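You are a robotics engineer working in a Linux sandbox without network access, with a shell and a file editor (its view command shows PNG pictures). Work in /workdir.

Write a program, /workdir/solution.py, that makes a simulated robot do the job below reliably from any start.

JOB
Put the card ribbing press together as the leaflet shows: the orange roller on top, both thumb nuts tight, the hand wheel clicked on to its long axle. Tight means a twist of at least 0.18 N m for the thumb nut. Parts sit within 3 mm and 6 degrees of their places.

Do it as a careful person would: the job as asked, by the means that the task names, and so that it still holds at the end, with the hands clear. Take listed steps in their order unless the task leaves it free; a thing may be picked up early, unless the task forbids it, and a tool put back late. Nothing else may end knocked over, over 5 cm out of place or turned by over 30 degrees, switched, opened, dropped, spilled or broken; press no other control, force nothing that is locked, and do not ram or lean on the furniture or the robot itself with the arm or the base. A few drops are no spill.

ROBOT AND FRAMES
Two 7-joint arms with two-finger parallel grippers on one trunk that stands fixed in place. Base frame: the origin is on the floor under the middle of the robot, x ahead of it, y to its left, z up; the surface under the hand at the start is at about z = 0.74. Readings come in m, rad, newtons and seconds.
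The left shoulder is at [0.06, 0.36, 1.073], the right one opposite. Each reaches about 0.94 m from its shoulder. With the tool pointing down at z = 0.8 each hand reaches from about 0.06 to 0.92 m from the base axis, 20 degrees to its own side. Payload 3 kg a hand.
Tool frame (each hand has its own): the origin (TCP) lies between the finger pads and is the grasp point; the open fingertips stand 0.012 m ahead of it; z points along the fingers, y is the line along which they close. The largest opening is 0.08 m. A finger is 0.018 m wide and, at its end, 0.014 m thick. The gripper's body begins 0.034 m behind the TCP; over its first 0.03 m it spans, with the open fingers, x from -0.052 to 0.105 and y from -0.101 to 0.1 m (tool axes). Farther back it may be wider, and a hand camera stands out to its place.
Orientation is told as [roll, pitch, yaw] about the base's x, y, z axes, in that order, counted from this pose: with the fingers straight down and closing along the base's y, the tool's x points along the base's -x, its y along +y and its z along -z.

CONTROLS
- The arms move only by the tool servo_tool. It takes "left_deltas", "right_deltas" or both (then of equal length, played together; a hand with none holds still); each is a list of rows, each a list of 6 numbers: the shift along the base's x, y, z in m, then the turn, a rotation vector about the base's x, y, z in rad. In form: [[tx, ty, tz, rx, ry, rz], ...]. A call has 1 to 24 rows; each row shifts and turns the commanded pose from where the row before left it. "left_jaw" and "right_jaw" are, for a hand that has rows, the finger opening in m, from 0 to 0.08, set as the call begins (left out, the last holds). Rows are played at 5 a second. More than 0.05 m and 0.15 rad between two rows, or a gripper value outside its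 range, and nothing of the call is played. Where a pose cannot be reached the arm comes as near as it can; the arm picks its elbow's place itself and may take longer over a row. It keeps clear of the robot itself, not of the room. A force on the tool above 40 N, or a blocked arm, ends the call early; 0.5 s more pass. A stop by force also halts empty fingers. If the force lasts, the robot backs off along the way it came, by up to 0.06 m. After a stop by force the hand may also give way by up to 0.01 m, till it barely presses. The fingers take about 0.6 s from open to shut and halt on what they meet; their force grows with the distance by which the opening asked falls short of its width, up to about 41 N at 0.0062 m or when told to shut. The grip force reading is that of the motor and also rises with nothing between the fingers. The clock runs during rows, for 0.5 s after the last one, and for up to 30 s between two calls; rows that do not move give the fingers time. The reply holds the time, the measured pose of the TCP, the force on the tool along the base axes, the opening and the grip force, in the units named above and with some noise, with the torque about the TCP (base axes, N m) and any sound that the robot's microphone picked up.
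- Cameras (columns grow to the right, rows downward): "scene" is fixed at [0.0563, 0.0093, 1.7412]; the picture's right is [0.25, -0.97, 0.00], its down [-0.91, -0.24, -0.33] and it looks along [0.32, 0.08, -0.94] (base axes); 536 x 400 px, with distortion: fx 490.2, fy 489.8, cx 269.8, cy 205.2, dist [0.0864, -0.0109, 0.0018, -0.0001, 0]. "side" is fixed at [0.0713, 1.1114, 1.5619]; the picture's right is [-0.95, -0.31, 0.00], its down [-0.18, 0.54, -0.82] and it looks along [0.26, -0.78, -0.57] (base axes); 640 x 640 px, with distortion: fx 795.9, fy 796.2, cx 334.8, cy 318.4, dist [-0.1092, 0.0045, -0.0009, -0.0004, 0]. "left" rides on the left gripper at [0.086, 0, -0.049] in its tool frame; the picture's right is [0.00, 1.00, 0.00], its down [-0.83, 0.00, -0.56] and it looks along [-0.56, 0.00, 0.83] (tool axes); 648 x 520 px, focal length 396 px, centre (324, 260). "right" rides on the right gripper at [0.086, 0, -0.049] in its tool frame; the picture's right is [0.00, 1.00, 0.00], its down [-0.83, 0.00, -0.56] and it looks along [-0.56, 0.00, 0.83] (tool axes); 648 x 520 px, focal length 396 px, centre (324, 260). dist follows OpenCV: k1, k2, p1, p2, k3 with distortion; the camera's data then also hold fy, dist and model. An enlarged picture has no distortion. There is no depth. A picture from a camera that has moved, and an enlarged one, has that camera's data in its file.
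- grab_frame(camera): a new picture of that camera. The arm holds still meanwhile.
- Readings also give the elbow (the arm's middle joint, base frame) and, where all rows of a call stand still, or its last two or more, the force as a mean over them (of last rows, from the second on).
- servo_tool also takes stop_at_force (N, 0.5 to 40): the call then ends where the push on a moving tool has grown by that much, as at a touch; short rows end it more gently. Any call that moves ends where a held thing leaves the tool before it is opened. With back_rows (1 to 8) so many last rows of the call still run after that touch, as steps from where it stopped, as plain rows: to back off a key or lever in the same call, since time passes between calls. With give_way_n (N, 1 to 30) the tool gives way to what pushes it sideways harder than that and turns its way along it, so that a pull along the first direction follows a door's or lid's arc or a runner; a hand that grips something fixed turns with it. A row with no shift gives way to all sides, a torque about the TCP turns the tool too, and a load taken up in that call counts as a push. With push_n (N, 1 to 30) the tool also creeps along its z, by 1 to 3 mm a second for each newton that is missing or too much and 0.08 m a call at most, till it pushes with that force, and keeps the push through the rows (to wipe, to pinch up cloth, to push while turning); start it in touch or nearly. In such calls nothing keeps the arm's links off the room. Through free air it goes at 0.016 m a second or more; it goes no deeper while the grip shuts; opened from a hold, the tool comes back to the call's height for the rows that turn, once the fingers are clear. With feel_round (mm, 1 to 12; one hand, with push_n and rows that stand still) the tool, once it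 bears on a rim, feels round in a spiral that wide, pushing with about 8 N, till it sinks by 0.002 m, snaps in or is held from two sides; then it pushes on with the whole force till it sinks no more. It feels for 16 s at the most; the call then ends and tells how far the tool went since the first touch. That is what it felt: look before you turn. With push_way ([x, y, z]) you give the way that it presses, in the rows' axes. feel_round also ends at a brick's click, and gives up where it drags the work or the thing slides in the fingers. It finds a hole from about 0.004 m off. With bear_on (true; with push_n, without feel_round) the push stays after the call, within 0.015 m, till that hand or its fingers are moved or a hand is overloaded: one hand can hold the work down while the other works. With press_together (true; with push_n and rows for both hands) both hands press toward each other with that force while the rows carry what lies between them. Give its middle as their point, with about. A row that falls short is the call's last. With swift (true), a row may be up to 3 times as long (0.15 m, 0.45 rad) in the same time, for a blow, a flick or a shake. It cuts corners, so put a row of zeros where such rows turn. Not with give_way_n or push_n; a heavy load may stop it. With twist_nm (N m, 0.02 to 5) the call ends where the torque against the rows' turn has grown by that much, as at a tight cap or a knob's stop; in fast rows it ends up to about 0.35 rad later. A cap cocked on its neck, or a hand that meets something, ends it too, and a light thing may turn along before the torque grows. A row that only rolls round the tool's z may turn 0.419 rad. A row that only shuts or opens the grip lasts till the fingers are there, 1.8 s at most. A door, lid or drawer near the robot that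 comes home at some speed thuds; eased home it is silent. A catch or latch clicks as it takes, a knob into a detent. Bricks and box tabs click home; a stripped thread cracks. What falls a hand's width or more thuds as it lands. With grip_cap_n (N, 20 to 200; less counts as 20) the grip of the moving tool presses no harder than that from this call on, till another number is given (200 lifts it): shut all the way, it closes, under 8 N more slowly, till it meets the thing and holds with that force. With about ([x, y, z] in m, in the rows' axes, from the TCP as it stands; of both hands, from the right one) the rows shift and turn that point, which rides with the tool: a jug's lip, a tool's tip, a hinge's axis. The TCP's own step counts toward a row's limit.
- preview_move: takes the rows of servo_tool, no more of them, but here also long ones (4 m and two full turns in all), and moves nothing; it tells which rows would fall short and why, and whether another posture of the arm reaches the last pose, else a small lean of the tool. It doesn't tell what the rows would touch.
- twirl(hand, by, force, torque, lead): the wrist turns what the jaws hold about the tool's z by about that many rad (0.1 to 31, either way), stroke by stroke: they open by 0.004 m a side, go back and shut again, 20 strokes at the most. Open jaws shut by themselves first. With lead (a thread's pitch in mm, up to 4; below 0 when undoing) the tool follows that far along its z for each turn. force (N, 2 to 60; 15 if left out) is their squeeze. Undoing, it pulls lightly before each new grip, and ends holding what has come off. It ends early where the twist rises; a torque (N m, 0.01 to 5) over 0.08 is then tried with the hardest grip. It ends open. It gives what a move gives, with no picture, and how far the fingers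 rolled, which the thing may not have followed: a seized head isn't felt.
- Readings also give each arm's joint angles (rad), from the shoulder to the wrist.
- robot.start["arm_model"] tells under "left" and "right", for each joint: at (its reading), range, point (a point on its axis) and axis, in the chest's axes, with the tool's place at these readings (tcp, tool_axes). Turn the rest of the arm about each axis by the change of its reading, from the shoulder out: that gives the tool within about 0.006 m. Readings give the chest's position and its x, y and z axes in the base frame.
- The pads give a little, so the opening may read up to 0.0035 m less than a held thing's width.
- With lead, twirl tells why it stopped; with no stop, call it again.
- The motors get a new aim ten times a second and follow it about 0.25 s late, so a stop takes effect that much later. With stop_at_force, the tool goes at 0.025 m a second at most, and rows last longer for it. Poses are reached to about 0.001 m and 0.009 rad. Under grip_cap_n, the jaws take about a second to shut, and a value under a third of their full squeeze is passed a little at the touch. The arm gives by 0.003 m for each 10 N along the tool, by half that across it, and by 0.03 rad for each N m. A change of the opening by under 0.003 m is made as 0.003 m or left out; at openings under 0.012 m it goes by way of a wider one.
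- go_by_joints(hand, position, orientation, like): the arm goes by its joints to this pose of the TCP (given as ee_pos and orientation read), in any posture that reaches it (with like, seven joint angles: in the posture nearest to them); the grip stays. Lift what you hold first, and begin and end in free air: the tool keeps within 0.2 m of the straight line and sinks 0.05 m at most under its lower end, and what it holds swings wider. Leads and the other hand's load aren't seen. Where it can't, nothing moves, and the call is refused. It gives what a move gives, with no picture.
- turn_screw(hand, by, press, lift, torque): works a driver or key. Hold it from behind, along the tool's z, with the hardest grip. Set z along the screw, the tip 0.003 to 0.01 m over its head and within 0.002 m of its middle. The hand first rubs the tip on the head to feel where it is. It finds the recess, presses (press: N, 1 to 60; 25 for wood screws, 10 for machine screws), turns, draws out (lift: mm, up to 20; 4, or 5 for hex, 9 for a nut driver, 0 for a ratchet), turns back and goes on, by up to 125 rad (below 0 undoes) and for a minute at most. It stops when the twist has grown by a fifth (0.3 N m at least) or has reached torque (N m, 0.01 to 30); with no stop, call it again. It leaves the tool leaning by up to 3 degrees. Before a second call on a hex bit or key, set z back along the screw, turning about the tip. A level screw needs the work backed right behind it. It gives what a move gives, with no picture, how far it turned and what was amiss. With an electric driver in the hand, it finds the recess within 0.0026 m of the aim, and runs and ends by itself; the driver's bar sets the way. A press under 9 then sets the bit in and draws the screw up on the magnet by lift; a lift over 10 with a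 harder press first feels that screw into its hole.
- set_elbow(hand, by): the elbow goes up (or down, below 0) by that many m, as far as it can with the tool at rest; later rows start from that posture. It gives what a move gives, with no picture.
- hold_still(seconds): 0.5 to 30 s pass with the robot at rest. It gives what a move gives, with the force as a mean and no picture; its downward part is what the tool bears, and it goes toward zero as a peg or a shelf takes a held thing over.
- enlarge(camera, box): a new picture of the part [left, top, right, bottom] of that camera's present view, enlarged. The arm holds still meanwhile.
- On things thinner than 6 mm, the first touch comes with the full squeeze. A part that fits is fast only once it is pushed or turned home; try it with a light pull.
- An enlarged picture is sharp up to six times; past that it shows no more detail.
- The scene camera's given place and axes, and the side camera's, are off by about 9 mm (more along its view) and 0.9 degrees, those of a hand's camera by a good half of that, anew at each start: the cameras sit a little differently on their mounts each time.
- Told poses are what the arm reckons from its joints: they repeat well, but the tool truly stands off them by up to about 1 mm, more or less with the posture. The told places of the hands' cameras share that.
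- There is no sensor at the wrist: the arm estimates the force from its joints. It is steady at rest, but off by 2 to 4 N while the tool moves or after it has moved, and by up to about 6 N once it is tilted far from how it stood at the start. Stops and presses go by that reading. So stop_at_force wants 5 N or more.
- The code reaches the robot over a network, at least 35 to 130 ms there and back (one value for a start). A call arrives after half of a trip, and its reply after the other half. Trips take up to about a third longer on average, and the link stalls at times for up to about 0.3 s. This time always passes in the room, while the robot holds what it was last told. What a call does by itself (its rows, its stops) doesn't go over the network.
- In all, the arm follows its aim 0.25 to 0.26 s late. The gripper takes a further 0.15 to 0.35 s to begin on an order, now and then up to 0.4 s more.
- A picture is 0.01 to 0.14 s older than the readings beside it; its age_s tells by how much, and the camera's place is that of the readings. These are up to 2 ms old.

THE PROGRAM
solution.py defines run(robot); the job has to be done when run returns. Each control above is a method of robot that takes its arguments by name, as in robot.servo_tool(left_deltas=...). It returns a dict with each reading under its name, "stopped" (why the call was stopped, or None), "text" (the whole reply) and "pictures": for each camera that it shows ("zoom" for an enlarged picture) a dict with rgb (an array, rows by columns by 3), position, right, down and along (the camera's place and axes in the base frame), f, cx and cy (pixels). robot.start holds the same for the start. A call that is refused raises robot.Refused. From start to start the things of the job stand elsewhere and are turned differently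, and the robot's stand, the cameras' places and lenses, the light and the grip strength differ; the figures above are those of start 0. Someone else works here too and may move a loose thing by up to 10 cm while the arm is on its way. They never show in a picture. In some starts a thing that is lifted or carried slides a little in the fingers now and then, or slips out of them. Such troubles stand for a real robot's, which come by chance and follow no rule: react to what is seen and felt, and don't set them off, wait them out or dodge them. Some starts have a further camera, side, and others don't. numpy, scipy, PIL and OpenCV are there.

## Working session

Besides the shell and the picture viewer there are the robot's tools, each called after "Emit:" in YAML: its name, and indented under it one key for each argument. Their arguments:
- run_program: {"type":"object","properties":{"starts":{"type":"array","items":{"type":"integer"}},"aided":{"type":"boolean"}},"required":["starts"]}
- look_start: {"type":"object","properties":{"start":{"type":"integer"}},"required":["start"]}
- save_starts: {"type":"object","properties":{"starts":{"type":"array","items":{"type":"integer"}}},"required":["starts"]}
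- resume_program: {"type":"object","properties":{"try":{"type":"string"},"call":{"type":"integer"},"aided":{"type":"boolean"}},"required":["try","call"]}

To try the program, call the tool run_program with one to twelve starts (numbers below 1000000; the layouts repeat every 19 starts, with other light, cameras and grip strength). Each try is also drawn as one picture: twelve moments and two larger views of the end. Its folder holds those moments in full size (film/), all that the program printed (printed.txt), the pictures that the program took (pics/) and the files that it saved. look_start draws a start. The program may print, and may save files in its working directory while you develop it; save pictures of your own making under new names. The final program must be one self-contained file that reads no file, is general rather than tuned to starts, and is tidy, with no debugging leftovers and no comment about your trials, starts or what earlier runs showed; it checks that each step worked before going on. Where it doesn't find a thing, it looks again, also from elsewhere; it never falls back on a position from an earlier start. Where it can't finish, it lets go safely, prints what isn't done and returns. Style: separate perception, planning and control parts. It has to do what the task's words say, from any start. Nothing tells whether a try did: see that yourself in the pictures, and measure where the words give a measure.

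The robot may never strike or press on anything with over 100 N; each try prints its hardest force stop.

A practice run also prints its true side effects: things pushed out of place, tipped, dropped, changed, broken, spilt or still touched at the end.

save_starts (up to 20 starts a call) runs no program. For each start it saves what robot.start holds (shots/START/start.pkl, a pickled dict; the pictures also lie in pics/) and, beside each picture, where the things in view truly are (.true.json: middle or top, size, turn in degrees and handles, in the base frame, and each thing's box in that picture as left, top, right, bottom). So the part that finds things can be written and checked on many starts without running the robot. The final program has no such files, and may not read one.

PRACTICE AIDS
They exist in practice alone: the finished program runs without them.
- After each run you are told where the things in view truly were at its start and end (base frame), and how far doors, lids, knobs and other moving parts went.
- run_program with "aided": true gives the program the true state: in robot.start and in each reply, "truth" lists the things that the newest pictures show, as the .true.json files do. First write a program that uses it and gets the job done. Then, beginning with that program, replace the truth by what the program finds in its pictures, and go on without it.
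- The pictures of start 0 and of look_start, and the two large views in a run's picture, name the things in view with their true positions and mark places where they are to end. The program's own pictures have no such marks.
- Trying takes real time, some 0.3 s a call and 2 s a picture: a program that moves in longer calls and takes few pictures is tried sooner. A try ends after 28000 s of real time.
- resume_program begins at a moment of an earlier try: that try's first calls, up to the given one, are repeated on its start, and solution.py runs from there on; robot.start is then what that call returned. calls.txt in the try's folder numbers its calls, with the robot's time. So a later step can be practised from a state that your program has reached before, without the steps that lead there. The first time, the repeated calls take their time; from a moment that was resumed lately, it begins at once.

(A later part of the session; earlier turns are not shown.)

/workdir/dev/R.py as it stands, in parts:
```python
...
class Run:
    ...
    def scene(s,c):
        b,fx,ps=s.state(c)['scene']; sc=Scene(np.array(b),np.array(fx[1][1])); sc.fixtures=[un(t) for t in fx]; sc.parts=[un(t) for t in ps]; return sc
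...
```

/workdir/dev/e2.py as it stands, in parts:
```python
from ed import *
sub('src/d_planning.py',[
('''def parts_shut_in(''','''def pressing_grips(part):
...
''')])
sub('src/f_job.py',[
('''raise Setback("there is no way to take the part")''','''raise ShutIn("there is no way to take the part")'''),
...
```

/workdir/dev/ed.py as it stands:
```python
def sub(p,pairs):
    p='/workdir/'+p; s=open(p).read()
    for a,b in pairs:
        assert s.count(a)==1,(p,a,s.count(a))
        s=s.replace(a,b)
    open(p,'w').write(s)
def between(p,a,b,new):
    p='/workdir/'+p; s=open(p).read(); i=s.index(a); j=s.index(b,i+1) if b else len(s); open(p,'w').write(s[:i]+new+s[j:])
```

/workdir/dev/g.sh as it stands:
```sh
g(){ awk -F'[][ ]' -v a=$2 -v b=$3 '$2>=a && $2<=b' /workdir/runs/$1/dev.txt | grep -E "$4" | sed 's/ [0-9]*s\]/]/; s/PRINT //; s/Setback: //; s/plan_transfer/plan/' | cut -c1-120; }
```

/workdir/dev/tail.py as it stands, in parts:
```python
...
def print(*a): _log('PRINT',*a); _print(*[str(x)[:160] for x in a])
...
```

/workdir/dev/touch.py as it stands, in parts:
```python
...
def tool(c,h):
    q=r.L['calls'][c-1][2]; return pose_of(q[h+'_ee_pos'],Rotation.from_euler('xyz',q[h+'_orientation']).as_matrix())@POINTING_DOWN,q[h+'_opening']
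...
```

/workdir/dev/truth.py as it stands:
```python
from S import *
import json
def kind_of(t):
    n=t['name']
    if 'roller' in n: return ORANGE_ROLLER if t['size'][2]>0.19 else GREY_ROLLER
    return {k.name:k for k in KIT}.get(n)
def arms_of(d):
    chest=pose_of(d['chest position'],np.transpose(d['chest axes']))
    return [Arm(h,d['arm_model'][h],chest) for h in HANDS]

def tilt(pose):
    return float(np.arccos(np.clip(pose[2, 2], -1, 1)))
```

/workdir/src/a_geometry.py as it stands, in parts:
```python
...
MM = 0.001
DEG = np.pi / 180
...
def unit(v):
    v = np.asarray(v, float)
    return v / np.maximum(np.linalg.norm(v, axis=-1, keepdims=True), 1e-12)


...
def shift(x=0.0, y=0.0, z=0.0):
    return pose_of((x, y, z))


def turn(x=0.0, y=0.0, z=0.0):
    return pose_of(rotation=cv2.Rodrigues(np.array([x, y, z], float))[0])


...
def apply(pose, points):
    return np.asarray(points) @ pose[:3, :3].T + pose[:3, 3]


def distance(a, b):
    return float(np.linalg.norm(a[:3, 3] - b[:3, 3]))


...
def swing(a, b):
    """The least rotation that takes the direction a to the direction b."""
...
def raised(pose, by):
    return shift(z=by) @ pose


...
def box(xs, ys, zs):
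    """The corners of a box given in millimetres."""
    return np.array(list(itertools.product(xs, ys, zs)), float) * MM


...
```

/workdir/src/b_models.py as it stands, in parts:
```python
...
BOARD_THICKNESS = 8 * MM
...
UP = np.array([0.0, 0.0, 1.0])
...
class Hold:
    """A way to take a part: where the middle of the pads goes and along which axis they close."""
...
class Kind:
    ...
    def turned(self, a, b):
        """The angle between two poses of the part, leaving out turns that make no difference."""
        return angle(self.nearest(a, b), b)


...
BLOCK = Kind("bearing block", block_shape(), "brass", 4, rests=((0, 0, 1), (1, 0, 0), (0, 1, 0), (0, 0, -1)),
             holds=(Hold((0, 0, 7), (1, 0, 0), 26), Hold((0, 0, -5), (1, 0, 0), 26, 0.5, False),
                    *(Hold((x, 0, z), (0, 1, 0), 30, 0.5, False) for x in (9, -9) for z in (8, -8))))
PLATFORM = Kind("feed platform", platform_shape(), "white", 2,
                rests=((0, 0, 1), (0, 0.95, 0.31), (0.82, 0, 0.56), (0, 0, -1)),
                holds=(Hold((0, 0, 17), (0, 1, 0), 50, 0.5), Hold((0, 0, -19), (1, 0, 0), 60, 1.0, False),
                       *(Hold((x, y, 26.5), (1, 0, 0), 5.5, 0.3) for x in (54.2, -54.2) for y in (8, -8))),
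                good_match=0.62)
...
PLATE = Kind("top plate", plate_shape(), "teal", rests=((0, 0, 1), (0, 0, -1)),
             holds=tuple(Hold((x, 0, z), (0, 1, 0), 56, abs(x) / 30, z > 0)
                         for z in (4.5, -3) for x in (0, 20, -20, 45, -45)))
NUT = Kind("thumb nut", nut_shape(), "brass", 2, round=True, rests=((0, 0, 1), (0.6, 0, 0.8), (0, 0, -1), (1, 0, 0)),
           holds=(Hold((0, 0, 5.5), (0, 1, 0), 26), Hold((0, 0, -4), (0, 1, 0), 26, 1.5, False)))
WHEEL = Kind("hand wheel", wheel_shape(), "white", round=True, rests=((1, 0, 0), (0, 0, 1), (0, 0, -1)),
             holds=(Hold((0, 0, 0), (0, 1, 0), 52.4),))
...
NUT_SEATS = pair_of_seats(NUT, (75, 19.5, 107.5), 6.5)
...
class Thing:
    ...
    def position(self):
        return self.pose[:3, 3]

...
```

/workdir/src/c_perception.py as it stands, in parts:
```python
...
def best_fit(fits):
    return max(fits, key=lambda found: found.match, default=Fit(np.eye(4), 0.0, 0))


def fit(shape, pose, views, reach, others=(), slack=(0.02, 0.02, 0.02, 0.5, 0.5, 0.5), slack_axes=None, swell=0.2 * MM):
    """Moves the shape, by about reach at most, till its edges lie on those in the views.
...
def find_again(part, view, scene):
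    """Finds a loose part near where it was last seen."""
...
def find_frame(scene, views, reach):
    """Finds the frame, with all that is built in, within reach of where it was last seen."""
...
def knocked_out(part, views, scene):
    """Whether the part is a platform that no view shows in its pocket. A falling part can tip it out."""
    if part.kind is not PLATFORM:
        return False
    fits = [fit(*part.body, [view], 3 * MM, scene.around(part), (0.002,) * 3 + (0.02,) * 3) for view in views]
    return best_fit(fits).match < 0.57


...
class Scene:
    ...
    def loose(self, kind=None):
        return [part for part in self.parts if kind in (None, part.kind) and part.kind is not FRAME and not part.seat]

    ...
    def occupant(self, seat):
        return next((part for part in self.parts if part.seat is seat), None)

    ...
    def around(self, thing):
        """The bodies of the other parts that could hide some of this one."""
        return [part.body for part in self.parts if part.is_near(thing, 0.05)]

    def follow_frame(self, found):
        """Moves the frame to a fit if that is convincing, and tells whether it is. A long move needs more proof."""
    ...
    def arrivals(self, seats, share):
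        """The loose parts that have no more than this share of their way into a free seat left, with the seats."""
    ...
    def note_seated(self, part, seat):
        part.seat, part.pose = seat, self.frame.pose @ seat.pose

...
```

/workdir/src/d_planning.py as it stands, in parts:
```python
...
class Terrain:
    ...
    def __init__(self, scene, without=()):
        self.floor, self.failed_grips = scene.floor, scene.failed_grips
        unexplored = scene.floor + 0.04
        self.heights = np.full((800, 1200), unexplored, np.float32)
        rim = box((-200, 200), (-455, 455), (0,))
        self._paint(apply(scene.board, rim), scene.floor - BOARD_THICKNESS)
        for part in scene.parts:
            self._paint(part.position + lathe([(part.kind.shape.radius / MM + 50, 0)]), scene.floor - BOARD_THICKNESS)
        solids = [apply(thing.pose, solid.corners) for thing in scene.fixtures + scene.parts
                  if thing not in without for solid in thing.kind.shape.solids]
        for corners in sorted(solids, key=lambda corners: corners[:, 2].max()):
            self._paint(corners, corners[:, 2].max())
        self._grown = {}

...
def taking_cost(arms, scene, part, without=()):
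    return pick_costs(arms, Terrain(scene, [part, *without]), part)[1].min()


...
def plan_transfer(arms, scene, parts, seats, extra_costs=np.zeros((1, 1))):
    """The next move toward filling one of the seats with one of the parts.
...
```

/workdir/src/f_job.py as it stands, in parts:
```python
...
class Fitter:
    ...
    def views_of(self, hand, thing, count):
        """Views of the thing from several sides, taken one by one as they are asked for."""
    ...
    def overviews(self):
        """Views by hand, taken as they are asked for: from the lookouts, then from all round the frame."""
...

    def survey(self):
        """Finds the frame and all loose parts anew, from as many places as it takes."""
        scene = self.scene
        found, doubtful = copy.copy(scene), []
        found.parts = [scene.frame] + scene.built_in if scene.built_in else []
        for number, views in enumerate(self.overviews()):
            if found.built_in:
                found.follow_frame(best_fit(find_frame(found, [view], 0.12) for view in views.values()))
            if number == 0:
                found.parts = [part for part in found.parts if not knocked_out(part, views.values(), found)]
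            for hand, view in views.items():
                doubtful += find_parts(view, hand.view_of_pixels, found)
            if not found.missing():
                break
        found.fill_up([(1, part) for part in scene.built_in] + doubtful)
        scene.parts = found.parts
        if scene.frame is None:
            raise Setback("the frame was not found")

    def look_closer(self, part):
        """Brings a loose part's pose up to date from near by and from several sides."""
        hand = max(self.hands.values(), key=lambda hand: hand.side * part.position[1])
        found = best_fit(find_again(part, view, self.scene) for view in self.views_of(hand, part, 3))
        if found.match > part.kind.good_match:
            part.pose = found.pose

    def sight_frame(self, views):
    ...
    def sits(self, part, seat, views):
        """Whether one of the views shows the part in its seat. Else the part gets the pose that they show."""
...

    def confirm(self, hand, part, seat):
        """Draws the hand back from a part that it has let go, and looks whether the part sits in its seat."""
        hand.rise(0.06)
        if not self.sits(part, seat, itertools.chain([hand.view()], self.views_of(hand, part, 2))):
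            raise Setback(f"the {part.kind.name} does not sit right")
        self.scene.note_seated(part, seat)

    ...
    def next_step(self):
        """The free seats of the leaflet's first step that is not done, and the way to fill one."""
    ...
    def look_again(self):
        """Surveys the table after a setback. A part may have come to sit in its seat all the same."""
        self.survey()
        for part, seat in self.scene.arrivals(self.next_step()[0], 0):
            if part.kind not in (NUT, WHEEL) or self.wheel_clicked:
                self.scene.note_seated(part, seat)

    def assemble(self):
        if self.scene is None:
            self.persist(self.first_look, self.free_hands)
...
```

```bash
cd /workdir; grep -n "def knocked_out" -B1 -A14 src/c_perception.py; grep -n "^class Scene" -A112 src/c_perception.py; grep -n "def find_in_seat" -A22 src/c_perception.py; grep -n "def find_again" -A22 src/c_perception.py; cat dev/x_steps.py; cat dev/build.py
```

```text
627-
628:def knocked_out(part, views, scene):
629-    """Whether the part is a platform that no view shows in its pocket. A falling part can tip it out."""
630-    if part.kind is not PLATFORM:
631-        return False
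632-    fits = [fit(*part.body, [view], 3 * MM, scene.around(part), (0.002,) * 3 + (0.02,) * 3) for view in views]
633-    return best_fit(fits).match < 0.57
634-
635-
636-def find_on_stud(place, tool, view):
637-    """Finds a nut anywhere on the stud over its place. The fingers may have drawn the stud to their middle."""
638-    return best_fit(fit(NUT.shape, shift(*over[:2, 3], place[2, 3] + gap * MM), [view], 2 * MM, (),
639-                        (0.7 * MM, 0.7 * MM, 3 * MM, 0.02, 0.02, 0.02))
640-                    for over in (place, tool) for gap in range(0, 8, 2))
641-
642-
645:class Scene:
646-    """The things on the table, as last seen. A part that is being carried is not among them."""
647-
648-    def __init__(self, board, leaflet):
649-        self.board, self.leaflet = board, leaflet
650-        self.floor = board[2, 3]
651-        self.fixtures = [Thing(BOARD, board), Thing(LEAFLET_SPACE, leaflet)]
652-        self.parts = []
653-        self.failed_grips = []  # poses of the tool at which a part could not be taken
654-        self.not_there = []  # finds that a close look did not bear out
655-
656-    @property
657-    def frame(self):
658-        return next((part for part in self.parts if part.kind is FRAME), None)
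659-
660-    @property
661-    def built_in(self):
662-        return [part for part in self.parts if part.seat]
663-
664-    def beyond_board(self, points):
665-        return (np.abs(apply(inverse(self.board), points)[..., :2]) - BOARD_HALF).max(axis=-1)
666-
667-    def depth_in_floor(self, kind, pose):
668-        """How far a part at this pose would reach into the board or the table."""
669-        points = apply(pose, kind.cloud)
670-        return (self.floor - BOARD_THICKNESS * (self.beyond_board(points) > -5 * MM) - points[:, 2]).max()
671-
672-    def on_table(self, points):
673-        """Which points lie over the open table, where a part could be."""
674-        local, by_leaflet = apply(inverse(self.board), points), apply(inverse(self.leaflet), points)
675-        return ((local[..., 0] > -0.207) & (local[..., 0] < 0.42) & (np.abs(local[..., 1]) < 0.62)
676-                & ((by_leaflet[..., 0] < -0.005) | (np.abs(by_leaflet[..., 1]) > 0.22)))
677-
678-    def by_the_frame(self, pose):
679-        return (self.frame is not None
680-                and np.all(np.abs((inverse(self.frame.pose) @ pose)[:2, 3]) < FRAME.shape.high[:2] + 0.02))
681-
682-    def ledges(self, eye, spot):
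683-        """The height, if any, at which a part that shows from the eye toward this spot would lie on the press."""
684-        points = spot + np.outer(np.arange(0.11, 0.005, -0.002), (eye - spot) / (eye[2] - spot[2])) - 0.015 * UP
685-        inside = np.zeros(len(points), bool)
686-        for part in self.parts:
687-            if part.seat or part.kind is FRAME:
688-                inside |= part.kind.shape.gap(apply(inverse(part.pose), points)) < 0
689-        return points[inside, 2][:1].tolist()
690-
691-    def loose(self, kind=None):
692-        return [part for part in self.parts if kind in (None, part.kind) and part.kind is not FRAME and not part.seat]
693-
694-    def next_to_take(self, kind):
695-        """The loose parts to choose from. One that has come to lie on the frame must go before it is shut in."""
696-        return [part for part in self.loose(kind) if self.by_the_frame(part.pose)] or self.loose(kind)
697-
698-    def lying_on(self, part):
699-        """The loose parts that would be lifted with this one."""
700-        lifted = np.vstack([apply(raised(part.pose, by * MM), part.kind.cloud) for by in (7, 14, 21)])
701-        return [other for other in self.loose() if other.is_near(part, 0)
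702-                and other.kind.shape.gap(apply(inverse(other.pose), lifted)).min() < -2 * MM]
703-
704-    def with_filled(self, seats):
705-        """The scene as it will be with these seats filled too."""
706-        later = copy.copy(self)
707-        later.parts = self.parts + [Thing(seat.kind, self.frame.pose @ seat.pose, seat) for seat in seats]
708-        return later
709-
710-    def occupant(self, seat):
711-        return next((part for part in self.parts if part.seat is seat), None)
712-
713-    def missing(self):
714-        return [kind for kind in KIT for _ in range(kind.count - sum(part.kind is kind for part in self.parts))]
715-
716-    def fill_up(self, doubtful):
717-        """Takes the best of the doubtful finds for the parts that are still missing."""
718-        for _, thing in sorted(doubtful, key=lambda find: -find[0]):
719-            if thing.kind in self.missing() and all(distance(thing.pose, part.pose) > 0.02 for part in self.parts):
720-                self.parts.append(thing)
721-
722-    def around(self, thing):
723-        """The bodies of the other parts that could hide some of this one."""
724-        return [part.body for part in self.parts if part.is_near(thing, 0.05)]
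725-
726-    def follow_frame(self, found):
727-        """Moves the frame to a fit if that is convincing, and tells whether it is. A long move needs more proof."""
728-        if (found.edges < 40
729-                or found.match < np.interp(distance(found.pose, self.frame.pose), (2 * MM, 0.01), (0.32, 0.5))):
730-            return False
731-        self.frame.pose = found.pose
732-        for part in self.built_in:
733-            part.pose = found.pose @ part.seat.pose
734-        return True
735-
736-    def arrivals(self, seats, share):
737-        """The loose parts that have no more than this share of their way into a free seat left, with the seats."""
738-        for seat in seats:
739-            for part in self.loose(seat.kind):
740-                at = inverse(self.frame.pose) @ part.pose
741-                gap = np.clip((at - seat.pose)[:3, 3] @ seat.way_out, 0, share * seat.depth)
742-                if (not self.occupant(seat) and distance(at, shift(*gap * seat.way_out) @ seat.pose) < 4 * MM
743-                        and part.kind.turned(at, seat.pose) < 8 * DEG):
744-                    yield part, seat
745-
746-    def note_seated(self, part, seat):
747-        part.seat, part.pose = seat, self.frame.pose @ seat.pose
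748-
749-    def note_cradles(self):
750-        """The rollers and the wheel come in cradles, which stay where they are."""
751-        self.fixtures += [Thing(CRADLES[part.kind], part.kind.likes(part.pose)[0])
752-                          for part in self.parts if part.kind in CRADLES]
613:def find_in_seat(part, seat, view, scene):
614-    """Finds a part in its seat, or on the way into it."""
615-    shape, frame, others = part.kind.shape, scene.frame.pose, scene.around(part)
616-    place = frame @ seat.pose
617-
618-    def fit_from(pose):
619-        return fit(shape, pose, [view], 3 * MM, others, (0.003, 0.003, 0.0003, 0.02, 0.02, 0.03),
620-                   swing(UP, unit(view.eye - place[:3, 3])))
621-
622-    found = fit_from(place)
623-    stuck = best_fit(fit_from(frame @ shift(*gap * seat.way_out) @ seat.pose)
624-                     for gap in np.arange(4 * MM, seat.depth + 4 * MM, 4 * MM) if found.match < 0.8)
625-    return stuck if stuck.match > found.match + 0.1 else found
626-
627-
628-def knocked_out(part, views, scene):
629-    """Whether the part is a platform that no view shows in its pocket. A falling part can tip it out."""
630-    if part.kind is not PLATFORM:
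631-        return False
632-    fits = [fit(*part.body, [view], 3 * MM, scene.around(part), (0.002,) * 3 + (0.02,) * 3) for view in views]
633-    return best_fit(fits).match < 0.57
634-
635-
544:def find_again(part, view, scene):
545-    """Finds a loose part near where it was last seen."""
546-    kind, others = part.kind, scene.around(part)
547-    mask = colour_masks(view)[kind.colour]
548-    found = (try_guess(kind, part.pose, view, mask, others) if kind.colour == "brass"
549-             else fit_lying(kind, part.pose, view, others))
550-    near = np.zeros(mask.shape, np.uint8)
551-    cv2.circle(near, tuple(map(int, view.project(part.position))), int(0.012 * view.scale_at(part.position)), 1, -1)
552-    if near.any() and (found.match < 0.7 or kind.colour == "brass"):
553-        found = best_fit([found, identify([kind], view, mask, near > 0, scene, others)[1]])
554-    found.pose = right_way_round(kind, found.pose, view, part.pose[:3, 2])
555-    return found
556-
557-
558-def find_in_hand(load, view, tool):
559-    """Finds a held part, which may have sagged or swung between the pads, or been pushed back."""
560-    kind, before = load.kind, tool @ load.pose
561-    shown = ~view.silhouette(view.blockers, 4)
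562-
563-    def fit_from(pose, swing_slack=0.05):
564-        return fit(kind.shape, pose, [view], 2.5 * MM, (), (0.002, 0.0005, 0.002, 0.01, swing_slack, 0.01), tool)
565-
566-    def merit(found):
def _EXPERIMENT(robot):
    f=Fitter(robot); f.free_hands(); f.look_again()
    for _ in range(_N): f.persist(f.fit_next_part,f.look_again)
"""build.py [final] | [resume RUN CALL] [extra.py]"""
import glob,sys,pickle
a=sys.argv[1:]
s=''.join(open(f).read() for f in sorted(glob.glob('/workdir/src/[a-y]_*.py')))
if a[:1]!=['final']:
    s+=open('/workdir/dev/tail.py').read()
    st=None
    if a[:1]==['resume']:
        st=[x for x in pickle.load(open(f'/workdir/runs/{a[1]}/log.pkl','rb'))['states'] if x['call']==int(a[2])][-1]; a=a[3:]
    s+=f'_RESUME={st!r}\n'
    for f in a: s+=open(f).read() if f.endswith('.py') else f+'\n'
compile(s,'solution.py','exec'); open('/workdir/solution.py','w').write(s)
```

```bash
cd /workdir; sed -n 95,256p src/b_models.py; ls runs | tail -5; du -sh runs; df -h . | tail -1; nproc
```

```text
@dataclass(eq=False)
class Hold:
    """A way to take a part: where the middle of the pads goes and along which axis they close."""
    point: tuple
    axis: tuple
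    width: float
    cost: float = 0.0
    for_seating: bool = True


@dataclass(eq=False)
class Kind:
    """A kind of thing. rests are the directions in it that can point up when it lies still."""
    name: str
    shape: Shape
    colour: str = ""
    count: int = 1
    round: bool = False
    reversible: bool = False
    rests: tuple = ((0, 0, 1),)
    holds: tuple = ()
    spacing: float = 3 * MM
    good_match: float = 0.58  # less for things with rounded or shiny edges, which show badly

    def __post_init__(self):
        self.cloud = surface_points(self.shape.solids, self.spacing)
        a, b, c = np.sort(self.shape.high - self.shape.low)
        self.least_area, self.most_area = a * c, b * c
        self.aspects = {}  # the edges that show from each direction, filled in as they are needed

    def likes(self, pose):
        """The poses in which the part looks the same; of a round part, one has its y level."""
        if not self.round:
            return [pose, pose @ HALF_TURN]
        ends = [pose, pose @ turn(x=np.pi)] if self.reversible else [pose]
        return [end @ turn(z=np.arctan2(end[2, 1], end[2, 0]) + spin * DEG)
                for end in ends for spin in range(0, 360, 15)]

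    def nearest(self, pose, to):
        """Of the poses in which the part looks the same, the one that is turned least from another."""
        if not self.round:
            return min(self.likes(pose), key=lambda like: angle(like, to))
        axis = -pose[:3, 2] if self.reversible and pose[:3, 2] @ to[:3, 2] < 0 else pose[:3, 2]
        return pose_of(pose[:3, 3], (swing(to[:3, 2], axis) @ to)[:3, :3])

    def turned(self, a, b):
        """The angle between two poses of the part, leaving out turns that make no difference."""
        return angle(self.nearest(a, b), b)


ROLLER_HOLDS = tuple(Hold((0, 0, z), (0, 1, 0), 29, min((z / 20) ** 2, 2 + abs(z) / 100), abs(z) < 20)
                     for z in (0, 10, -10, 30, -30, 48, -48))
FRAME = Kind("press frame", frame_shape(), "teal", spacing=4 * MM, good_match=0.45)
BLOCK = Kind("bearing block", block_shape(), "brass", 4, rests=((0, 0, 1), (1, 0, 0), (0, 1, 0), (0, 0, -1)),
             holds=(Hold((0, 0, 7), (1, 0, 0), 26), Hold((0, 0, -5), (1, 0, 0), 26, 0.5, False),
                    *(Hold((x, 0, z), (0, 1, 0), 30, 0.5, False) for x in (9, -9) for z in (8, -8))))
PLATFORM = Kind("feed platform", platform_shape(), "white", 2,
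                rests=((0, 0, 1), (0, 0.95, 0.31), (0.82, 0, 0.56), (0, 0, -1)),
                holds=(Hold((0, 0, 17), (0, 1, 0), 50, 0.5), Hold((0, 0, -19), (1, 0, 0), 60, 1.0, False),
                       *(Hold((x, y, 26.5), (1, 0, 0), 5.5, 0.3) for x in (54.2, -54.2) for y in (8, -8))),
                good_match=0.62)
GREY_ROLLER = Kind("grey roller", roller_shape(90), "white", round=True, reversible=True, rests=((1, 0, 0),),
                   holds=ROLLER_HOLDS, good_match=0.5)
ORANGE_ROLLER = Kind("orange roller", roller_shape(108), "orange", round=True, rests=((1, 0, 0),),
                     holds=ROLLER_HOLDS, good_match=0.38)
PLATE = Kind("top plate", plate_shape(), "teal", rests=((0, 0, 1), (0, 0, -1)),
             holds=tuple(Hold((x, 0, z), (0, 1, 0), 56, abs(x) / 30, z > 0)
                         for z in (4.5, -3) for x in (0, 20, -20, 45, -45)))
NUT = Kind("thumb nut", nut_shape(), "brass", 2, round=True, rests=((0, 0, 1), (0.6, 0, 0.8), (0, 0, -1), (1, 0, 0)),
           holds=(Hold((0, 0, 5.5), (0, 1, 0), 26), Hold((0, 0, -4), (0, 1, 0), 26, 1.5, False)))
WHEEL = Kind("hand wheel", wheel_shape(), "white", round=True, rests=((1, 0, 0), (0, 0, 1), (0, 0, -1)),
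             holds=(Hold((0, 0, 0), (0, 1, 0), 52.4),))
KIT = (FRAME, PLATE, ORANGE_ROLLER, PLATFORM, GREY_ROLLER, WHEEL, BLOCK, NUT)

# Things that only stand in the way. A cradle has the axes of the part in it, x pointing up.
BOARD = Kind("board", Shape([box((-170, 170), (-430, 430), (-1, 0))], spacing=8 * MM), spacing=50 * MM)
LEAFLET = Kind("leaflet", Shape([prism([(0, 8), (0.5, 7.7), (150, 265), (150.5, 264.7)], (-210, 210))], spacing=6 * MM),
               spacing=50 * MM)
LEAFLET_SPACE = Kind("space round the leaflet", Shape([box((5 * k - 8, 200), (-218, 218), (0, 17 + 8.6 * k))
                                                       for k in range(30)], spacing=1), spacing=1)
ROLLER_CRADLE = Kind("cradle", Shape([box((-17, -6), (-18, 18), (s * 30, s * 47)) for s in (1, -1)]))
WHEEL_CRADLE = Kind("cradle", Shape([box((-28, -12), (s * 10, s * 28), (-12, 12)) for s in (1, -1)]))
CRADLES = {GREY_ROLLER: ROLLER_CRADLE, ORANGE_ROLLER: ROLLER_CRADLE, WHEEL: WHEEL_CRADLE}

# The hand, in the tool's axes.
FINGER = finger_shape()
PAD_MIDDLE, FINGERTIP = 3 * MM, 12 * MM
WIDEST_OPENING = 0.08
POINTING_DOWN = pose_of(rotation=np.diag([-1.0, 1.0, -1.0]))
HAND_BODY = np.array([[(-21, -102, -98), (21, 102, -34.5)], [(-53, -19, -86), (-21, 19, -47)],
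                      [(66, -16, -86), (106, 16, -46)], [(21, -8, -102), (70, 8, -66)],
                      [(-55, -90, -290), (55, 90, -98)]]) * MM
FINGER_BODY = np.array([[(-8.8, 0, -6), (8.8, 14.5, 9)], [(-6, 0, 9), (6, 14.5, 12.2)],
                        [(-10, 8, -15), (10, 21, -6)], [(-10.5, 11, -35), (10.5, 26.5, -15)]]) * MM


def hand_boxes(opening):
    """The hand as boxes, each given by its lowest and its highest corner."""
    finger = FINGER_BODY + (0, opening / 2, 0)
    return np.vstack([finger, np.sort(finger * (1, -1, 1), axis=1), HAND_BODY])


@lru_cache(maxsize=None)
def hand_points(opening):
    solids = [Solid(box(*corners.T / MM)) for corners in hand_boxes(opening)]
    return np.vstack([surface_points(solids[:8], 3 * MM), surface_points(solids[8:-1], 5 * MM),
                      surface_points(solids[-1:], 15 * MM)])


def finger_poses(opening):
    return [shift(y=opening / 2), HALF_TURN @ shift(y=opening / 2)]


@dataclass(eq=False)
class Seat:
    """Where a part belongs, in the frame's axes."""
    kind: Kind
    pose: np.ndarray
    depth: float  # how far the part goes in after it first meets the frame
    slides: tuple = (0,)  # the heights from which it may be left to slide home, in millimetres

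    @property
    def way_out(self):
        return self.pose[:3, 2] if self.kind is WHEEL else UP


def pair_of_seats(kind, place, depth, slides=(0,), lying=False):
    """A seat, and its twin on the other side of the frame."""
    pose = shift(*np.multiply(place, MM)) @ turn(y=np.pi / 2 * lying)
    return [Seat(kind, side @ pose, depth * MM, slides) for side in (np.eye(4), HALF_TURN)]


LOWER_BLOCK_SEATS = pair_of_seats(BLOCK, (75, 0, 39), 66.5, (0, 26, 30, 34, 40))
GREY_ROLLER_SEATS = pair_of_seats(GREY_ROLLER, (0, 0, 44), 50, (0, 4, 8), lying=True)[:1]
PLATFORM_SEATS = pair_of_seats(PLATFORM, (0, 46.5, 43), 18, (0, 4, 8))
UPPER_BLOCK_SEATS = pair_of_seats(BLOCK, (75, 0, 69), 36.5, (0, 4, 10))
ORANGE_ROLLER_SEATS = pair_of_seats(ORANGE_ROLLER, (0, 0, 74), 20, (0, 4), lying=True)
PLATE_SEATS = pair_of_seats(PLATE, (0, 0, 92.5), 16.5)[:1]
NUT_SEATS = pair_of_seats(NUT, (75, 19.5, 107.5), 6.5)
WHEEL_SEATS = pair_of_seats(WHEEL, (103, 0, 74), 16, lying=True)


@dataclass(eq=False)
class Thing:
    kind: Kind
    pose: np.ndarray
    seat: Seat = None  # once it is built in

    @property
    def position(self):
        return self.pose[:3, 3]

    @property
    def body(self):
        return self.kind.shape, self.pose

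    def is_near(self, other, gap):
        """Whether it could come within this gap of another thing, were they turned toward each other."""
        return (other is not self
                and distance(self.pose, other.pose) < self.kind.shape.radius + other.kind.shape.radius + gap)
046_start202
046_start203
046_start204
046_start205
046_start206
3.1G	runs
/dev/vda        252G  4.6G   77G   6% /
2
```

```bash
cd /workdir; cat > dev/e1.py <<'E'
import sys; sys.path.insert(0,'/workdir/dev')
from ed import sub
sub('src/f_job.py',[('''        self.survey()
        for part, seat in self.scene.arrivals(self.next_step()[0], 0):
            if part.kind not in (NUT, WHEEL) or self.wheel_clicked:
                self.scene.note_seated(part, seat)
''','''        self.survey()
        seats = [seat for seat in self.next_step()[0] if seat.kind not in (NUT, WHEEL) or self.wheel_clicked]
        for part, _ in self.scene.arrivals(seats, 0, leeway=3):
            self.look_closer(part)
        for part, seat in self.scene.arrivals(seats, 0):
            self.scene.note_seated(part, seat)
''')])
sub('src/c_perception.py',[('def arrivals(self, seats, share):','def arrivals(self, seats, share, leeway=1):'),
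('''                if (not self.occupant(seat) and distance(at, shift(*gap * seat.way_out) @ seat.pose) < 4 * MM
                        and part.kind.turned(at, seat.pose) < 8 * DEG):''','''                if (not self.occupant(seat) and distance(at, shift(*gap * seat.way_out) @ seat.pose) < leeway * 4 * MM
                        and part.kind.turned(at, seat.pose) < leeway * 8 * DEG):''')])
sub('src/b_models.py',[('''holds=(Hold((0, 0, 5.5), (0, 1, 0), 26), Hold((0, 0, -4), (0, 1, 0), 26, 1.5, False)))''',
'''holds=(Hold((0, 0, 5.5), (0, 1, 0), 26), *(Hold((0, 0, z), (0, 1, 0), 26, 1.5, False) for z in (7.5, -4))))''')])
E
python dev/e1.py; python dev/build.py; cd dev; cat > t198.py <<'E'
from R import *
import time
r=Run('046_start198')
for c in (392,398):
    sc=r.scene(c)
    nut=sc.loose(NUT)[0]
    seats=[s for s in NUT_SEATS if not sc.occupant(s)]
    t=time.time(); p=plan_transfer(r.arms,sc,[nut],seats)
    print(p.cost,p.arm.name,p.grip.hold,p.grip.tool[:3,2:].T*1000,p.seat,p.target[:3,2:].T, time.time()-t)
E
python t198.py
```

```text
4.522128751405736 left Hold(point=(0, 0, 7.5), axis=(0, 1, 0), width=26, cost=1.5, for_seating=False) [[-258.82    0.   -965.93]
 [   1.81    0.     14.26]] None [[0.   0.   1.  ]
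 [0.69 0.19 0.76]] 3.757925271987915
4.523454706415537 left Hold(point=(0, 0, 7.5), axis=(0, 1, 0), width=26, cost=1.5, for_seating=False) [[-258.82    0.   -965.93]
 [   1.81    0.     14.26]] None [[0.   0.   1.  ]
 [0.69 0.19 0.76]] 3.549241304397583
```

```bash
cd /workdir/dev; cat > t_edge.py <<'E'
from R import *
import time
r=Run('046_start198'); sc=r.scene(398)
sc.parts=[sc.frame]+sc.built_in
rng=np.random.default_rng(0)
edge=sc.board[0,3]-0.17
def settle(kind,rest,yaw,off,y):
    base=turn(z=yaw)@swing(unit(rest),UP); best=None
    for t in np.arange(0,40,1.)*DEG:
        P=shift(edge+off,y,0)@turn(y=-t)@base
        pts=apply(P,kind.cloud); fl=np.where(pts[:,0]>edge,sc.floor,sc.floor-BOARD_THICKNESS)
        z=(fl-pts[:,2]).max()
        if best is not None and z>best[0]+1e-5: break
        best=(z,raised(P,z),t)
    return best[1],best[2]
for kind in (NUT,BLOCK,PLATFORM,PLATE):
    for rest in kind.rests:
        out=[]
        for k in range(24):
            off=rng.uniform(-1.3,0.1)*min(kind.shape.radius,0.028)
            P,t=settle(kind,rest,rng.uniform(0,6.28),off,rng.uniform(-.35,.35))
            p=Thing(kind,P); sc.parts=[sc.frame]+sc.built_in+[p]
            out.append((taking_cost(r.arms,sc,p),off*1000,t/DEG))
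        print(kind.name,rest,'max finite',round(max([o[0] for o in out if np.isfinite(o[0])],default=-1),1),'inf',[(round(o[1]),round(o[2])) for o in out if not np.isfinite(o[0])],flush=True)
E
time python t_edge.py
```

```text
thumb nut (0, 0, 1) max finite 0.9 inf []
thumb nut (0.6, 0, 0.8) max finite 2.4 inf []
thumb nut (0, 0, -1) max finite 3.2 inf []
thumb nut (1, 0, 0) max finite 1.9 inf [(-17, 0), (-10, 0), (-13, 0), (-12, 0), (-17, 0)]
bearing block (0, 0, 1) max finite 1.1 inf []
bearing block (1, 0, 0) max finite 1.6 inf [(-12, 16), (-16, 14), (-19, 13), (-14, 17), (-9, 12)]
bearing block (0, 1, 0) max finite 1.9 inf [(-8, 12), (-14, 17), (-14, 13), (-13, 12), (-13, 16), (-17, 13), (-2, 13)]
bearing block (0, 0, -1) max finite 0.7 inf []
feed platform (0, 0, 1) max finite 0.5 inf []
feed platform (0, 0.95, 0.31) max finite 0.6 inf []
feed platform (0.82, 0, 0.56) max finite 0.9 inf []
feed platform (0, 0, -1) max finite 1.1 inf []
top plate (0, 0, 1) max finite 0.9 inf [(-33, 0)]
top plate (0, 0, -1) max finite 0.2 inf []
real	0m41.678s
user	0m37.348s
sys	0m4.309s
```

```bash
cd /workdir; cat > dev/e1.py <<'E'
import sys; sys.path.insert(0,'/workdir/dev')
from ed import sub
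sub('src/d_planning.py',[('''        rim = box((-200, 200), (-455, 455), (0,))
''','''        rim = box((-330, 200), (-455, 455), (0,))  # on the near side it reaches beyond the table, into free air
''')])
E
python dev/e1.py; python dev/build.py; cd dev; python t_edge.py
```

```text
thumb nut (0, 0, 1) max finite 0.9 inf []
thumb nut (0.6, 0, 0.8) max finite 1.2 inf []
thumb nut (0, 0, -1) max finite 2.5 inf []
thumb nut (1, 0, 0) max finite 3.6 inf [(-10, 0), (-13, 0), (-12, 0), (-17, 0)]
bearing block (0, 0, 1) max finite 0.4 inf []
bearing block (1, 0, 0) max finite 0.9 inf []
bearing block (0, 1, 0) max finite 1.9 inf []
bearing block (0, 0, -1) max finite 0.7 inf []
feed platform (0, 0, 1) max finite 0.5 inf []
feed platform (0, 0.95, 0.31) max finite 0.6 inf []
feed platform (0.82, 0, 0.56) max finite 0.9 inf []
feed platform (0, 0, -1) max finite 1.1 inf []
top plate (0, 0, 1) max finite 0.9 inf [(-33, 0)]
top plate (0, 0, -1) max finite 0.2 inf []
```

View /workdir/start0/pics/000_side.png

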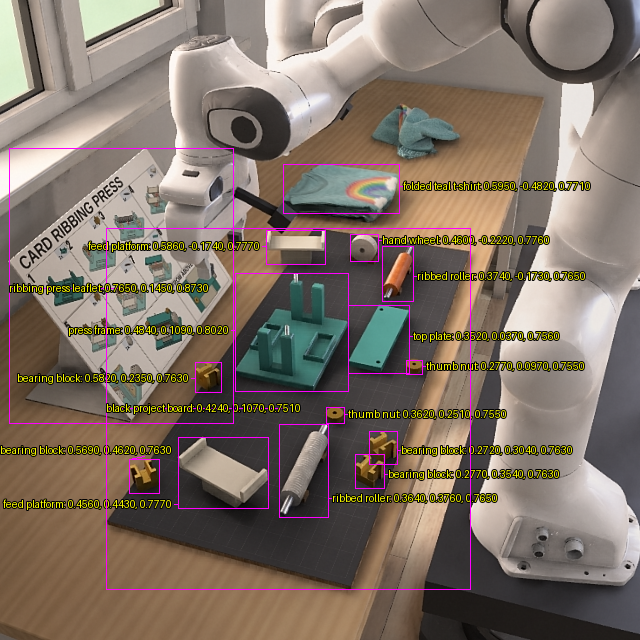

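```bash
cd /workdir; python dev/build.py resume 046_start198 392 dev/x_steps.py '_N=2'; tail -c 600 solution.py | cut -c1-200
```

```text
24922976566, -0.11520401804647401], [-0.0008753621144254451, -0.00024645129914465795, 0.9999995865013773, 0.8419068167737023], [0.0, 0.0, 0.0, 1.0]], 9), (7, [[-0.19078439976979855, 0.9816319611705868
def _EXPERIMENT(robot):
    f=Fitter(robot); f.free_hands(); f.look_again()
    for _ in range(_N): f.persist(f.fit_next_part,f.look_again)
_N=2
```

Emit:
resume_program:
  try: "046_start198"
  call: 392

```text
start 198: the program ran to its end; ended at 1140 s after 121 calls; force stops 0; side effects: none; picture: runs/047_start198/film.png
truly, at the start (base frame, m): press frame middle [0.702, -0.114, 0.802], turned -101.0 degrees; bearing block middle [0.756, 0.13, 0.763], turned -140.0 degrees; bearing block middle [0.496, 0.198, 0.763], turned 12.0 degrees; bearing block middle [0.471, -0.024, 0.763], turned -138.0 degrees; bearing block middle [0.498, 0.049, 0.763], turned -103.0 degrees; ribbed roller middle [0.57, 0.22, 0.765], turned 2.0 degrees; ribbed roller middle [0.57, -0.329, 0.765], turned 8.0 degrees; feed platform middle [0.741, 0.323, 0.777], turned -155.0 degrees; feed platform middle [0.741, -0.311, 0.777], turned 159.0 degrees; top plate middle [0.513, -0.123, 0.753], turned -178.0 degrees; thumb nut middle [0.446, -0.196, 0.749], turned -109.0 degrees; thumb nut middle [0.635, -0.296, 0.755], turned 94.0 degrees; hand wheel middle [0.655, -0.38, 0.776], turned -92.0 degrees; black project board middle [0.625, -0.05, 0.751], turned -90.0 degrees; ribbing press leaflet middle [0.966, -0.078, 0.873], turned -94.0 degrees
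truly, at the end (base frame, m): press frame middle [0.702, -0.114, 0.802], turned -101.0 degrees; bearing block middle [0.717, -0.04, 0.787], turned -101.0 degrees; bearing block middle [0.689, -0.187, 0.787], turned -100.0 degrees; bearing block middle [0.688, -0.188, 0.817], turned -101.0 degrees; bearing block middle [0.716, -0.039, 0.817], turned -101.0 degrees; ribbed roller middle [0.703, -0.114, 0.792], turned -11.0 degrees; ribbed roller middle [0.7, -0.122, 0.822], turned 169.0 degrees; feed platform middle [0.656, -0.105, 0.791], turned -101.0 degrees; feed platform middle [0.748, -0.122, 0.791], turned 79.0 degrees; top plate middle [0.702, -0.114, 0.84], turned -101.0 degrees; thumb nut middle [0.697, -0.036, 0.855], turned -108.0 degrees; thumb nut middle [0.707, -0.191, 0.855], turned 30.0 degrees; hand wheel middle [0.683, -0.215, 0.822], turned 169.0 degrees; black project board middle [0.625, -0.05, 0.751], turned -90.0 degrees; ribbing press leaflet middle [0.966, -0.078, 0.873], turned -94.0 degrees; folded teal t-shirt middle [0.795, -0.632, 0.771], turned -89.0 degrees
```

```bash
cd /workdir; cat runs/047_start198/printed.txt; cd dev; . g.sh; g 047_start198 390 520 'plan|Setback|slip|met|heard|twist' | cut -c1-160 | head -30; cd ..; python dev/build.py resume 046_start198 416 dev/x_steps.py '_N=0'
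```

```text
(no output)
```

Emit:
resume_program:
  try: "046_start198"
  call: 416

```text
start 198: the program ran to its end; ended at 1088 s after 93 calls; force stops 0; side effects: none; picture: runs/048_start198/film.png
truly, at the start (base frame, m): press frame middle [0.702, -0.114, 0.802], turned -101.0 degrees; bearing block middle [0.756, 0.13, 0.763], turned -140.0 degrees; bearing block middle [0.496, 0.198, 0.763], turned 12.0 degrees; bearing block middle [0.471, -0.024, 0.763], turned -138.0 degrees; bearing block middle [0.498, 0.049, 0.763], turned -103.0 degrees; ribbed roller middle [0.57, 0.22, 0.765], turned 2.0 degrees; ribbed roller middle [0.57, -0.329, 0.765], turned 8.0 degrees; feed platform middle [0.741, 0.323, 0.777], turned -155.0 degrees; feed platform middle [0.741, -0.311, 0.777], turned 159.0 degrees; top plate middle [0.513, -0.123, 0.753], turned -178.0 degrees; thumb nut middle [0.446, -0.196, 0.749], turned -109.0 degrees; thumb nut middle [0.635, -0.296, 0.755], turned 94.0 degrees; hand wheel middle [0.655, -0.38, 0.776], turned -92.0 degrees; black project board middle [0.625, -0.05, 0.751], turned -90.0 degrees; ribbing press leaflet middle [0.966, -0.078, 0.873], turned -94.0 degrees
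truly, at the end (base frame, m): press frame middle [0.702, -0.114, 0.802], turned -101.0 degrees; bearing block middle [0.716, -0.041, 0.787], turned -101.0 degrees; bearing block middle [0.688, -0.188, 0.787], turned -101.0 degrees; bearing block middle [0.688, -0.188, 0.817], turned -101.0 degrees; bearing block middle [0.716, -0.041, 0.817], turned -101.0 degrees; ribbed roller middle [0.702, -0.116, 0.792], turned -11.0 degrees; ribbed roller middle [0.701, -0.123, 0.822], turned 169.0 degrees; feed platform middle [0.655, -0.106, 0.791], turned -101.0 degrees; feed platform middle [0.748, -0.122, 0.791], turned 79.0 degrees; top plate middle [0.702, -0.115, 0.84], turned -101.0 degrees; thumb nut middle [0.445, -0.196, 0.749], turned -109.0 degrees; thumb nut middle [0.707, -0.192, 0.855], turned 30.0 degrees; hand wheel middle [0.655, -0.38, 0.776], turned -155.0 degrees; ribbing press leaflet middle [0.966, -0.078, 0.873], turned -94.0 degrees; black project board middle [0.625, -0.05, 0.751], turned -90.0 degrees
```

```bash
cd /workdir; ls runs/047_start198 | head -8; cut -c1-150 runs/047_start198/dev.txt | grep -E 'plan|Setback|slip|met|heard|twist' | head -20; echo; cut -c1-150 runs/048_start198/dev.txt | head -40
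```

```text
calls.txt
dev.txt
film
film.png
log.pkl
o003.jpg
o004.jpg
o005.jpg
[8 827s] plan_transfer thumb nut 1.1 left hold [0 0 6] gc 0.9 tilt 14 0 slide 0  
[70 1053s]   stopped: the twist at the wrist rose to the torque asked for
[75 1058s] twist 0.22 True 
[78 1064s] twist 0.3 True 
[80 1066s] plan_transfer hand wheel 1.9 right hold [0 0 0] gc 0.0 tilt 14 15 slide 0  
[95 1095s] plan_brace press frame 1.3 left hold [-45   0   4] gc 0.0 tilt 30  
[110 1122s]   extra {'heard': 'snap'}

[6 943s] find_frame frame m=0.56 n=376 d=1.0/0.0  
[6 943s] find_frame frame m=0.52 n=295 d=0.2/0.1  
[7 943s] identify feed platform m=0.93 at [ 656. -104.  793.] tilt 1  
[8 943s] identify hand wheel m=0.37 at [ 763. -103.  810.] tilt 60  (4s)
[9 943s] identify hand wheel m=0.30 at [416.   1. 766.] tilt 80  
[10 943s] identify feed platform m=0.38 at [ 904. -266.  787.] tilt 52  
[11 943s] identify thumb nut m=0.79 at [ 446. -196.  748.] tilt 14  
[12 943s] identify hand wheel m=0.58 at [ 767. -105.  799.] tilt 115  
[13 943s] identify feed platform m=0.19 at [ 418. -386.  769.] tilt 178  
[14 943s] identify feed platform m=0.19 at [ 693. -599.  783.] tilt 40  
[18 961s] find_frame frame m=0.76 n=220 d=3.3/0.1  
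[18 961s] find_frame frame m=0.50 n=256 d=2.4/0.1  
[19 961s] identify feed platform m=0.24 at [ 744. -157.  809.] tilt 57  
[20 961s] identify feed platform m=0.29 at [ 951. -285.  789.] tilt 157  
[21 961s] identify feed platform m=0.31 at [1001.  129.  783.] tilt 54  
[25 970s] find_frame frame m=0.76 n=246 d=0.5/0.4  
[25 970s] find_frame frame m=0.56 n=265 d=1.9/0.4  
[26 970s] identify feed platform m=0.35 at [ 769. -164.  780.] tilt 64  
[27 970s] identify feed platform m=0.33 at [ 946. -287.  776.] tilt 163  
[28 970s] identify feed platform m=0.54 at [ 745. -128.  797.] tilt 1  
[29 970s] identify feed platform m=0.22 at [ 650. -378.  781.] tilt 96  
[30 970s] identify feed platform m=0.18 at [ 695. -614.  781.] tilt 55  
[34 982s] find_frame frame m=0.61 n=357 d=0.4/0.2  
[34 982s] find_frame frame m=0.48 n=322 d=0.4/0.4  
[35 982s] identify feed platform m=0.24 at [ 571. -499.  783.] tilt 37  
[36 982s] identify feed platform m=0.18 at [ 697. -609.  771.] tilt 19  
[39 992s] find_frame frame m=0.74 n=294 d=1.2/0.1  
[40 992s] identify feed platform m=0.32 at [829. -92. 773.] tilt 28  
[42 996s] find_frame frame m=0.81 n=251 d=0.5/0.0  
[43 996s] identify feed platform m=0.30 at [814. -51. 783.] tilt 38  
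[44 996s] identify feed platform m=0.39 at [ 906. -274.  795.] tilt 74  
[46 1002s] find_frame frame m=0.69 n=163 d=0.4/0.0  
[47 1002s] identify feed platform m=0.53 at [ 789. -189.  782.] tilt 38  
[48 1002s] identify feed platform m=0.20 at [832. -65. 781.] tilt 27  
[50 1009s] find_frame frame m=0.74 n=180 d=0.3/0.0  
[51 1009s] identify feed platform m=0.35 at [ 769. -185.  781.] tilt 65  
[52 1009s] identify feed platform m=0.13 at [ 658. -396.  780.] tilt 22  
[53 1009s] identify feed platform m=0.15 at [ 474. -274.  777.] tilt 1  
[55 1014s] find_frame frame m=0.44 n=377 d=0.2/0.1  
[56 1014s] identify feed platform m=0.57 at [ 743. -121.  812.] tilt 23  
```

```bash
cd /workdir; grep -n "FAIR_MATCH" src/*.py | head -3; cut -c1-150 runs/048_start198/dev.txt | tail -22; cat > dev/e1.py <<'E'
import sys; sys.path.insert(0,'/workdir/dev')
from ed import sub
sub('src/c_perception.py',[('''def knocked_out(part, views, scene):
    """Whether the part is a platform that no view shows in its pocket. A falling part can tip it out."""
    if part.kind is not PLATFORM:
        return False
    fits = [fit(*part.body, [view], 3 * MM, scene.around(part), (0.002,) * 3 + (0.02,) * 3) for view in views]
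    return best_fit(fits).match < 0.57
''','''def shows_in_place(part, views, scene):
    """Whether one of the views shows the part plainly where it should be."""
    fits = [fit(*part.body, [view], 3 * MM, scene.around(part), (0.002,) * 3 + (0.02,) * 3) for view in views]
    return best_fit(fits).match > 0.57
''')])
sub('src/f_job.py',[('''    def survey(self):
        """Finds the frame and all loose parts anew, from as many places as it takes."""
        scene = self.scene
        found, doubtful = copy.copy(scene), []
        found.parts = [scene.frame] + scene.built_in if scene.built_in else []
        for number, views in enumerate(self.overviews()):
            if found.built_in:
                found.follow_frame(best_fit(find_frame(found, [view], 0.12) for view in views.values()))
            if number == 0:
                found.parts = [part for part in found.parts if not knocked_out(part, views.values(), found)]
''','''    def survey(self, astray=()):
        """Finds the frame, all loose parts and those gone astray anew, from as many places as it takes."""
        scene = self.scene
        found, doubtful = copy.copy(scene), []
        found.parts = [part for part in [scene.frame] + scene.built_in if scene.built_in and part not in astray]
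        for views in self.overviews():
            if found.built_in:
                found.follow_frame(best_fit(find_frame(found, [view], 0.12) for view in views.values()))
'''),
('''    def look_closer(self, part):
        """Brings a loose part's pose up to date from near by and from several sides."""
        hand = max(self.hands.values(), key=lambda hand: hand.side * part.position[1])
        found = best_fit(find_again(part, view, self.scene) for view in self.views_of(hand, part, 3))
        if found.match > part.kind.good_match:
            part.pose = found.pose
''','''    def close_views(self, part):
        return self.views_of(max(self.hands.values(), key=lambda hand: hand.side * part.position[1]), part, 3)

    def look_closer(self, part):
        """Brings a loose part's pose up to date from near by and from several sides."""
        found = best_fit(find_again(part, view, self.scene) for view in self.close_views(part))
        if found.match > part.kind.good_match:
            part.pose = found.pose
'''),
('''    def confirm(self, hand, part, seat):
''','''    def tipped_platforms(self):
        """The platforms that show in their pockets neither from afar nor near by. A falling part can tip one out."""
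        scene = self.scene
        platforms = [part for part in scene.built_in if part.kind is PLATFORM]
        if not platforms:
            return []
        views = next(self.overviews()).values()
        scene.follow_frame(best_fit(find_frame(scene, [view], 0.12) for view in views))
        return [part for part in platforms
                if not shows_in_place(part, views, scene) and not self.sits(part, part.seat, self.close_views(part))]

    def confirm(self, hand, part, seat):
'''),
('''        self.survey()
        seats = [seat''','''        self.survey(self.tipped_platforms())
        seats = [seat''')])
E
python dev/e1.py; grep -n "knocked_out" dev/tail.py; python dev/build.py resume 046_start198 416 dev/x_steps.py '_N=0'
```

```text
src/c_perception.py:11:FAIR_MATCH = 0.42
src/f_job.py:148:                if found.match > FAIR_MATCH and found.edges > 15:
src/f_job.py:387:            if found.match < FAIR_MATCH:
[59 1014s] identify feed platform m=0.25 at [455. -96. 780.] tilt 177  
[63 1034s] find_frame frame m=0.73 n=278 d=1.0/0.2  
[64 1034s] identify feed platform m=0.30 at [811. -73. 784.] tilt 39  
[66 1038s] find_frame frame m=0.80 n=255 d=0.6/0.1  
[67 1038s] identify feed platform m=0.19 at [ 655. -414.  770.] tilt 73  
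[68 1038s] identify feed platform m=0.42 at [785. -49. 799.] tilt 37  
[69 1038s] identify feed platform m=0.24 at [836. -60. 773.] tilt 29  
[70 1038s] identify feed platform m=0.40 at [ 903. -265.  785.] tilt 58  
[73 1050s] find_frame frame m=0.51 n=358 d=1.1/0.1  
[74 1050s] identify feed platform m=0.49 at [ 754. -124.  811.] tilt 5  (3s)
[75 1050s] identify feed platform m=0.15 at [ 645. -434.  769.] tilt 73  
[76 1050s] identify feed platform m=0.30 at [ 469. -160.  790.] tilt 155  
[77 1050s] identify feed platform m=0.27 at [485.  57. 785.] tilt 20  
[79 1058s] find_frame frame m=0.49 n=338 d=0.5/0.1  
[80 1058s] identify feed platform m=0.66 at [ 748. -123.  791.] tilt 0  (3s)
[82 1068s] find_again platform m=0.88 n=371 d=2.8/0.6  
[84 1070s] find_again platform m=0.81 n=352 d=2.7/1.2  
[86 1073s] find_again platform m=0.81 n=335 d=2.8/0.9  
[89 1080s] find_again platform m=0.67 n=341 d=1.0/3.3  
[91 1085s] find_again platform m=0.81 n=343 d=1.3/2.7  
[93 1088s] find_again platform m=0.79 n=328 d=1.4/2.0  
[93 1088s] END
```

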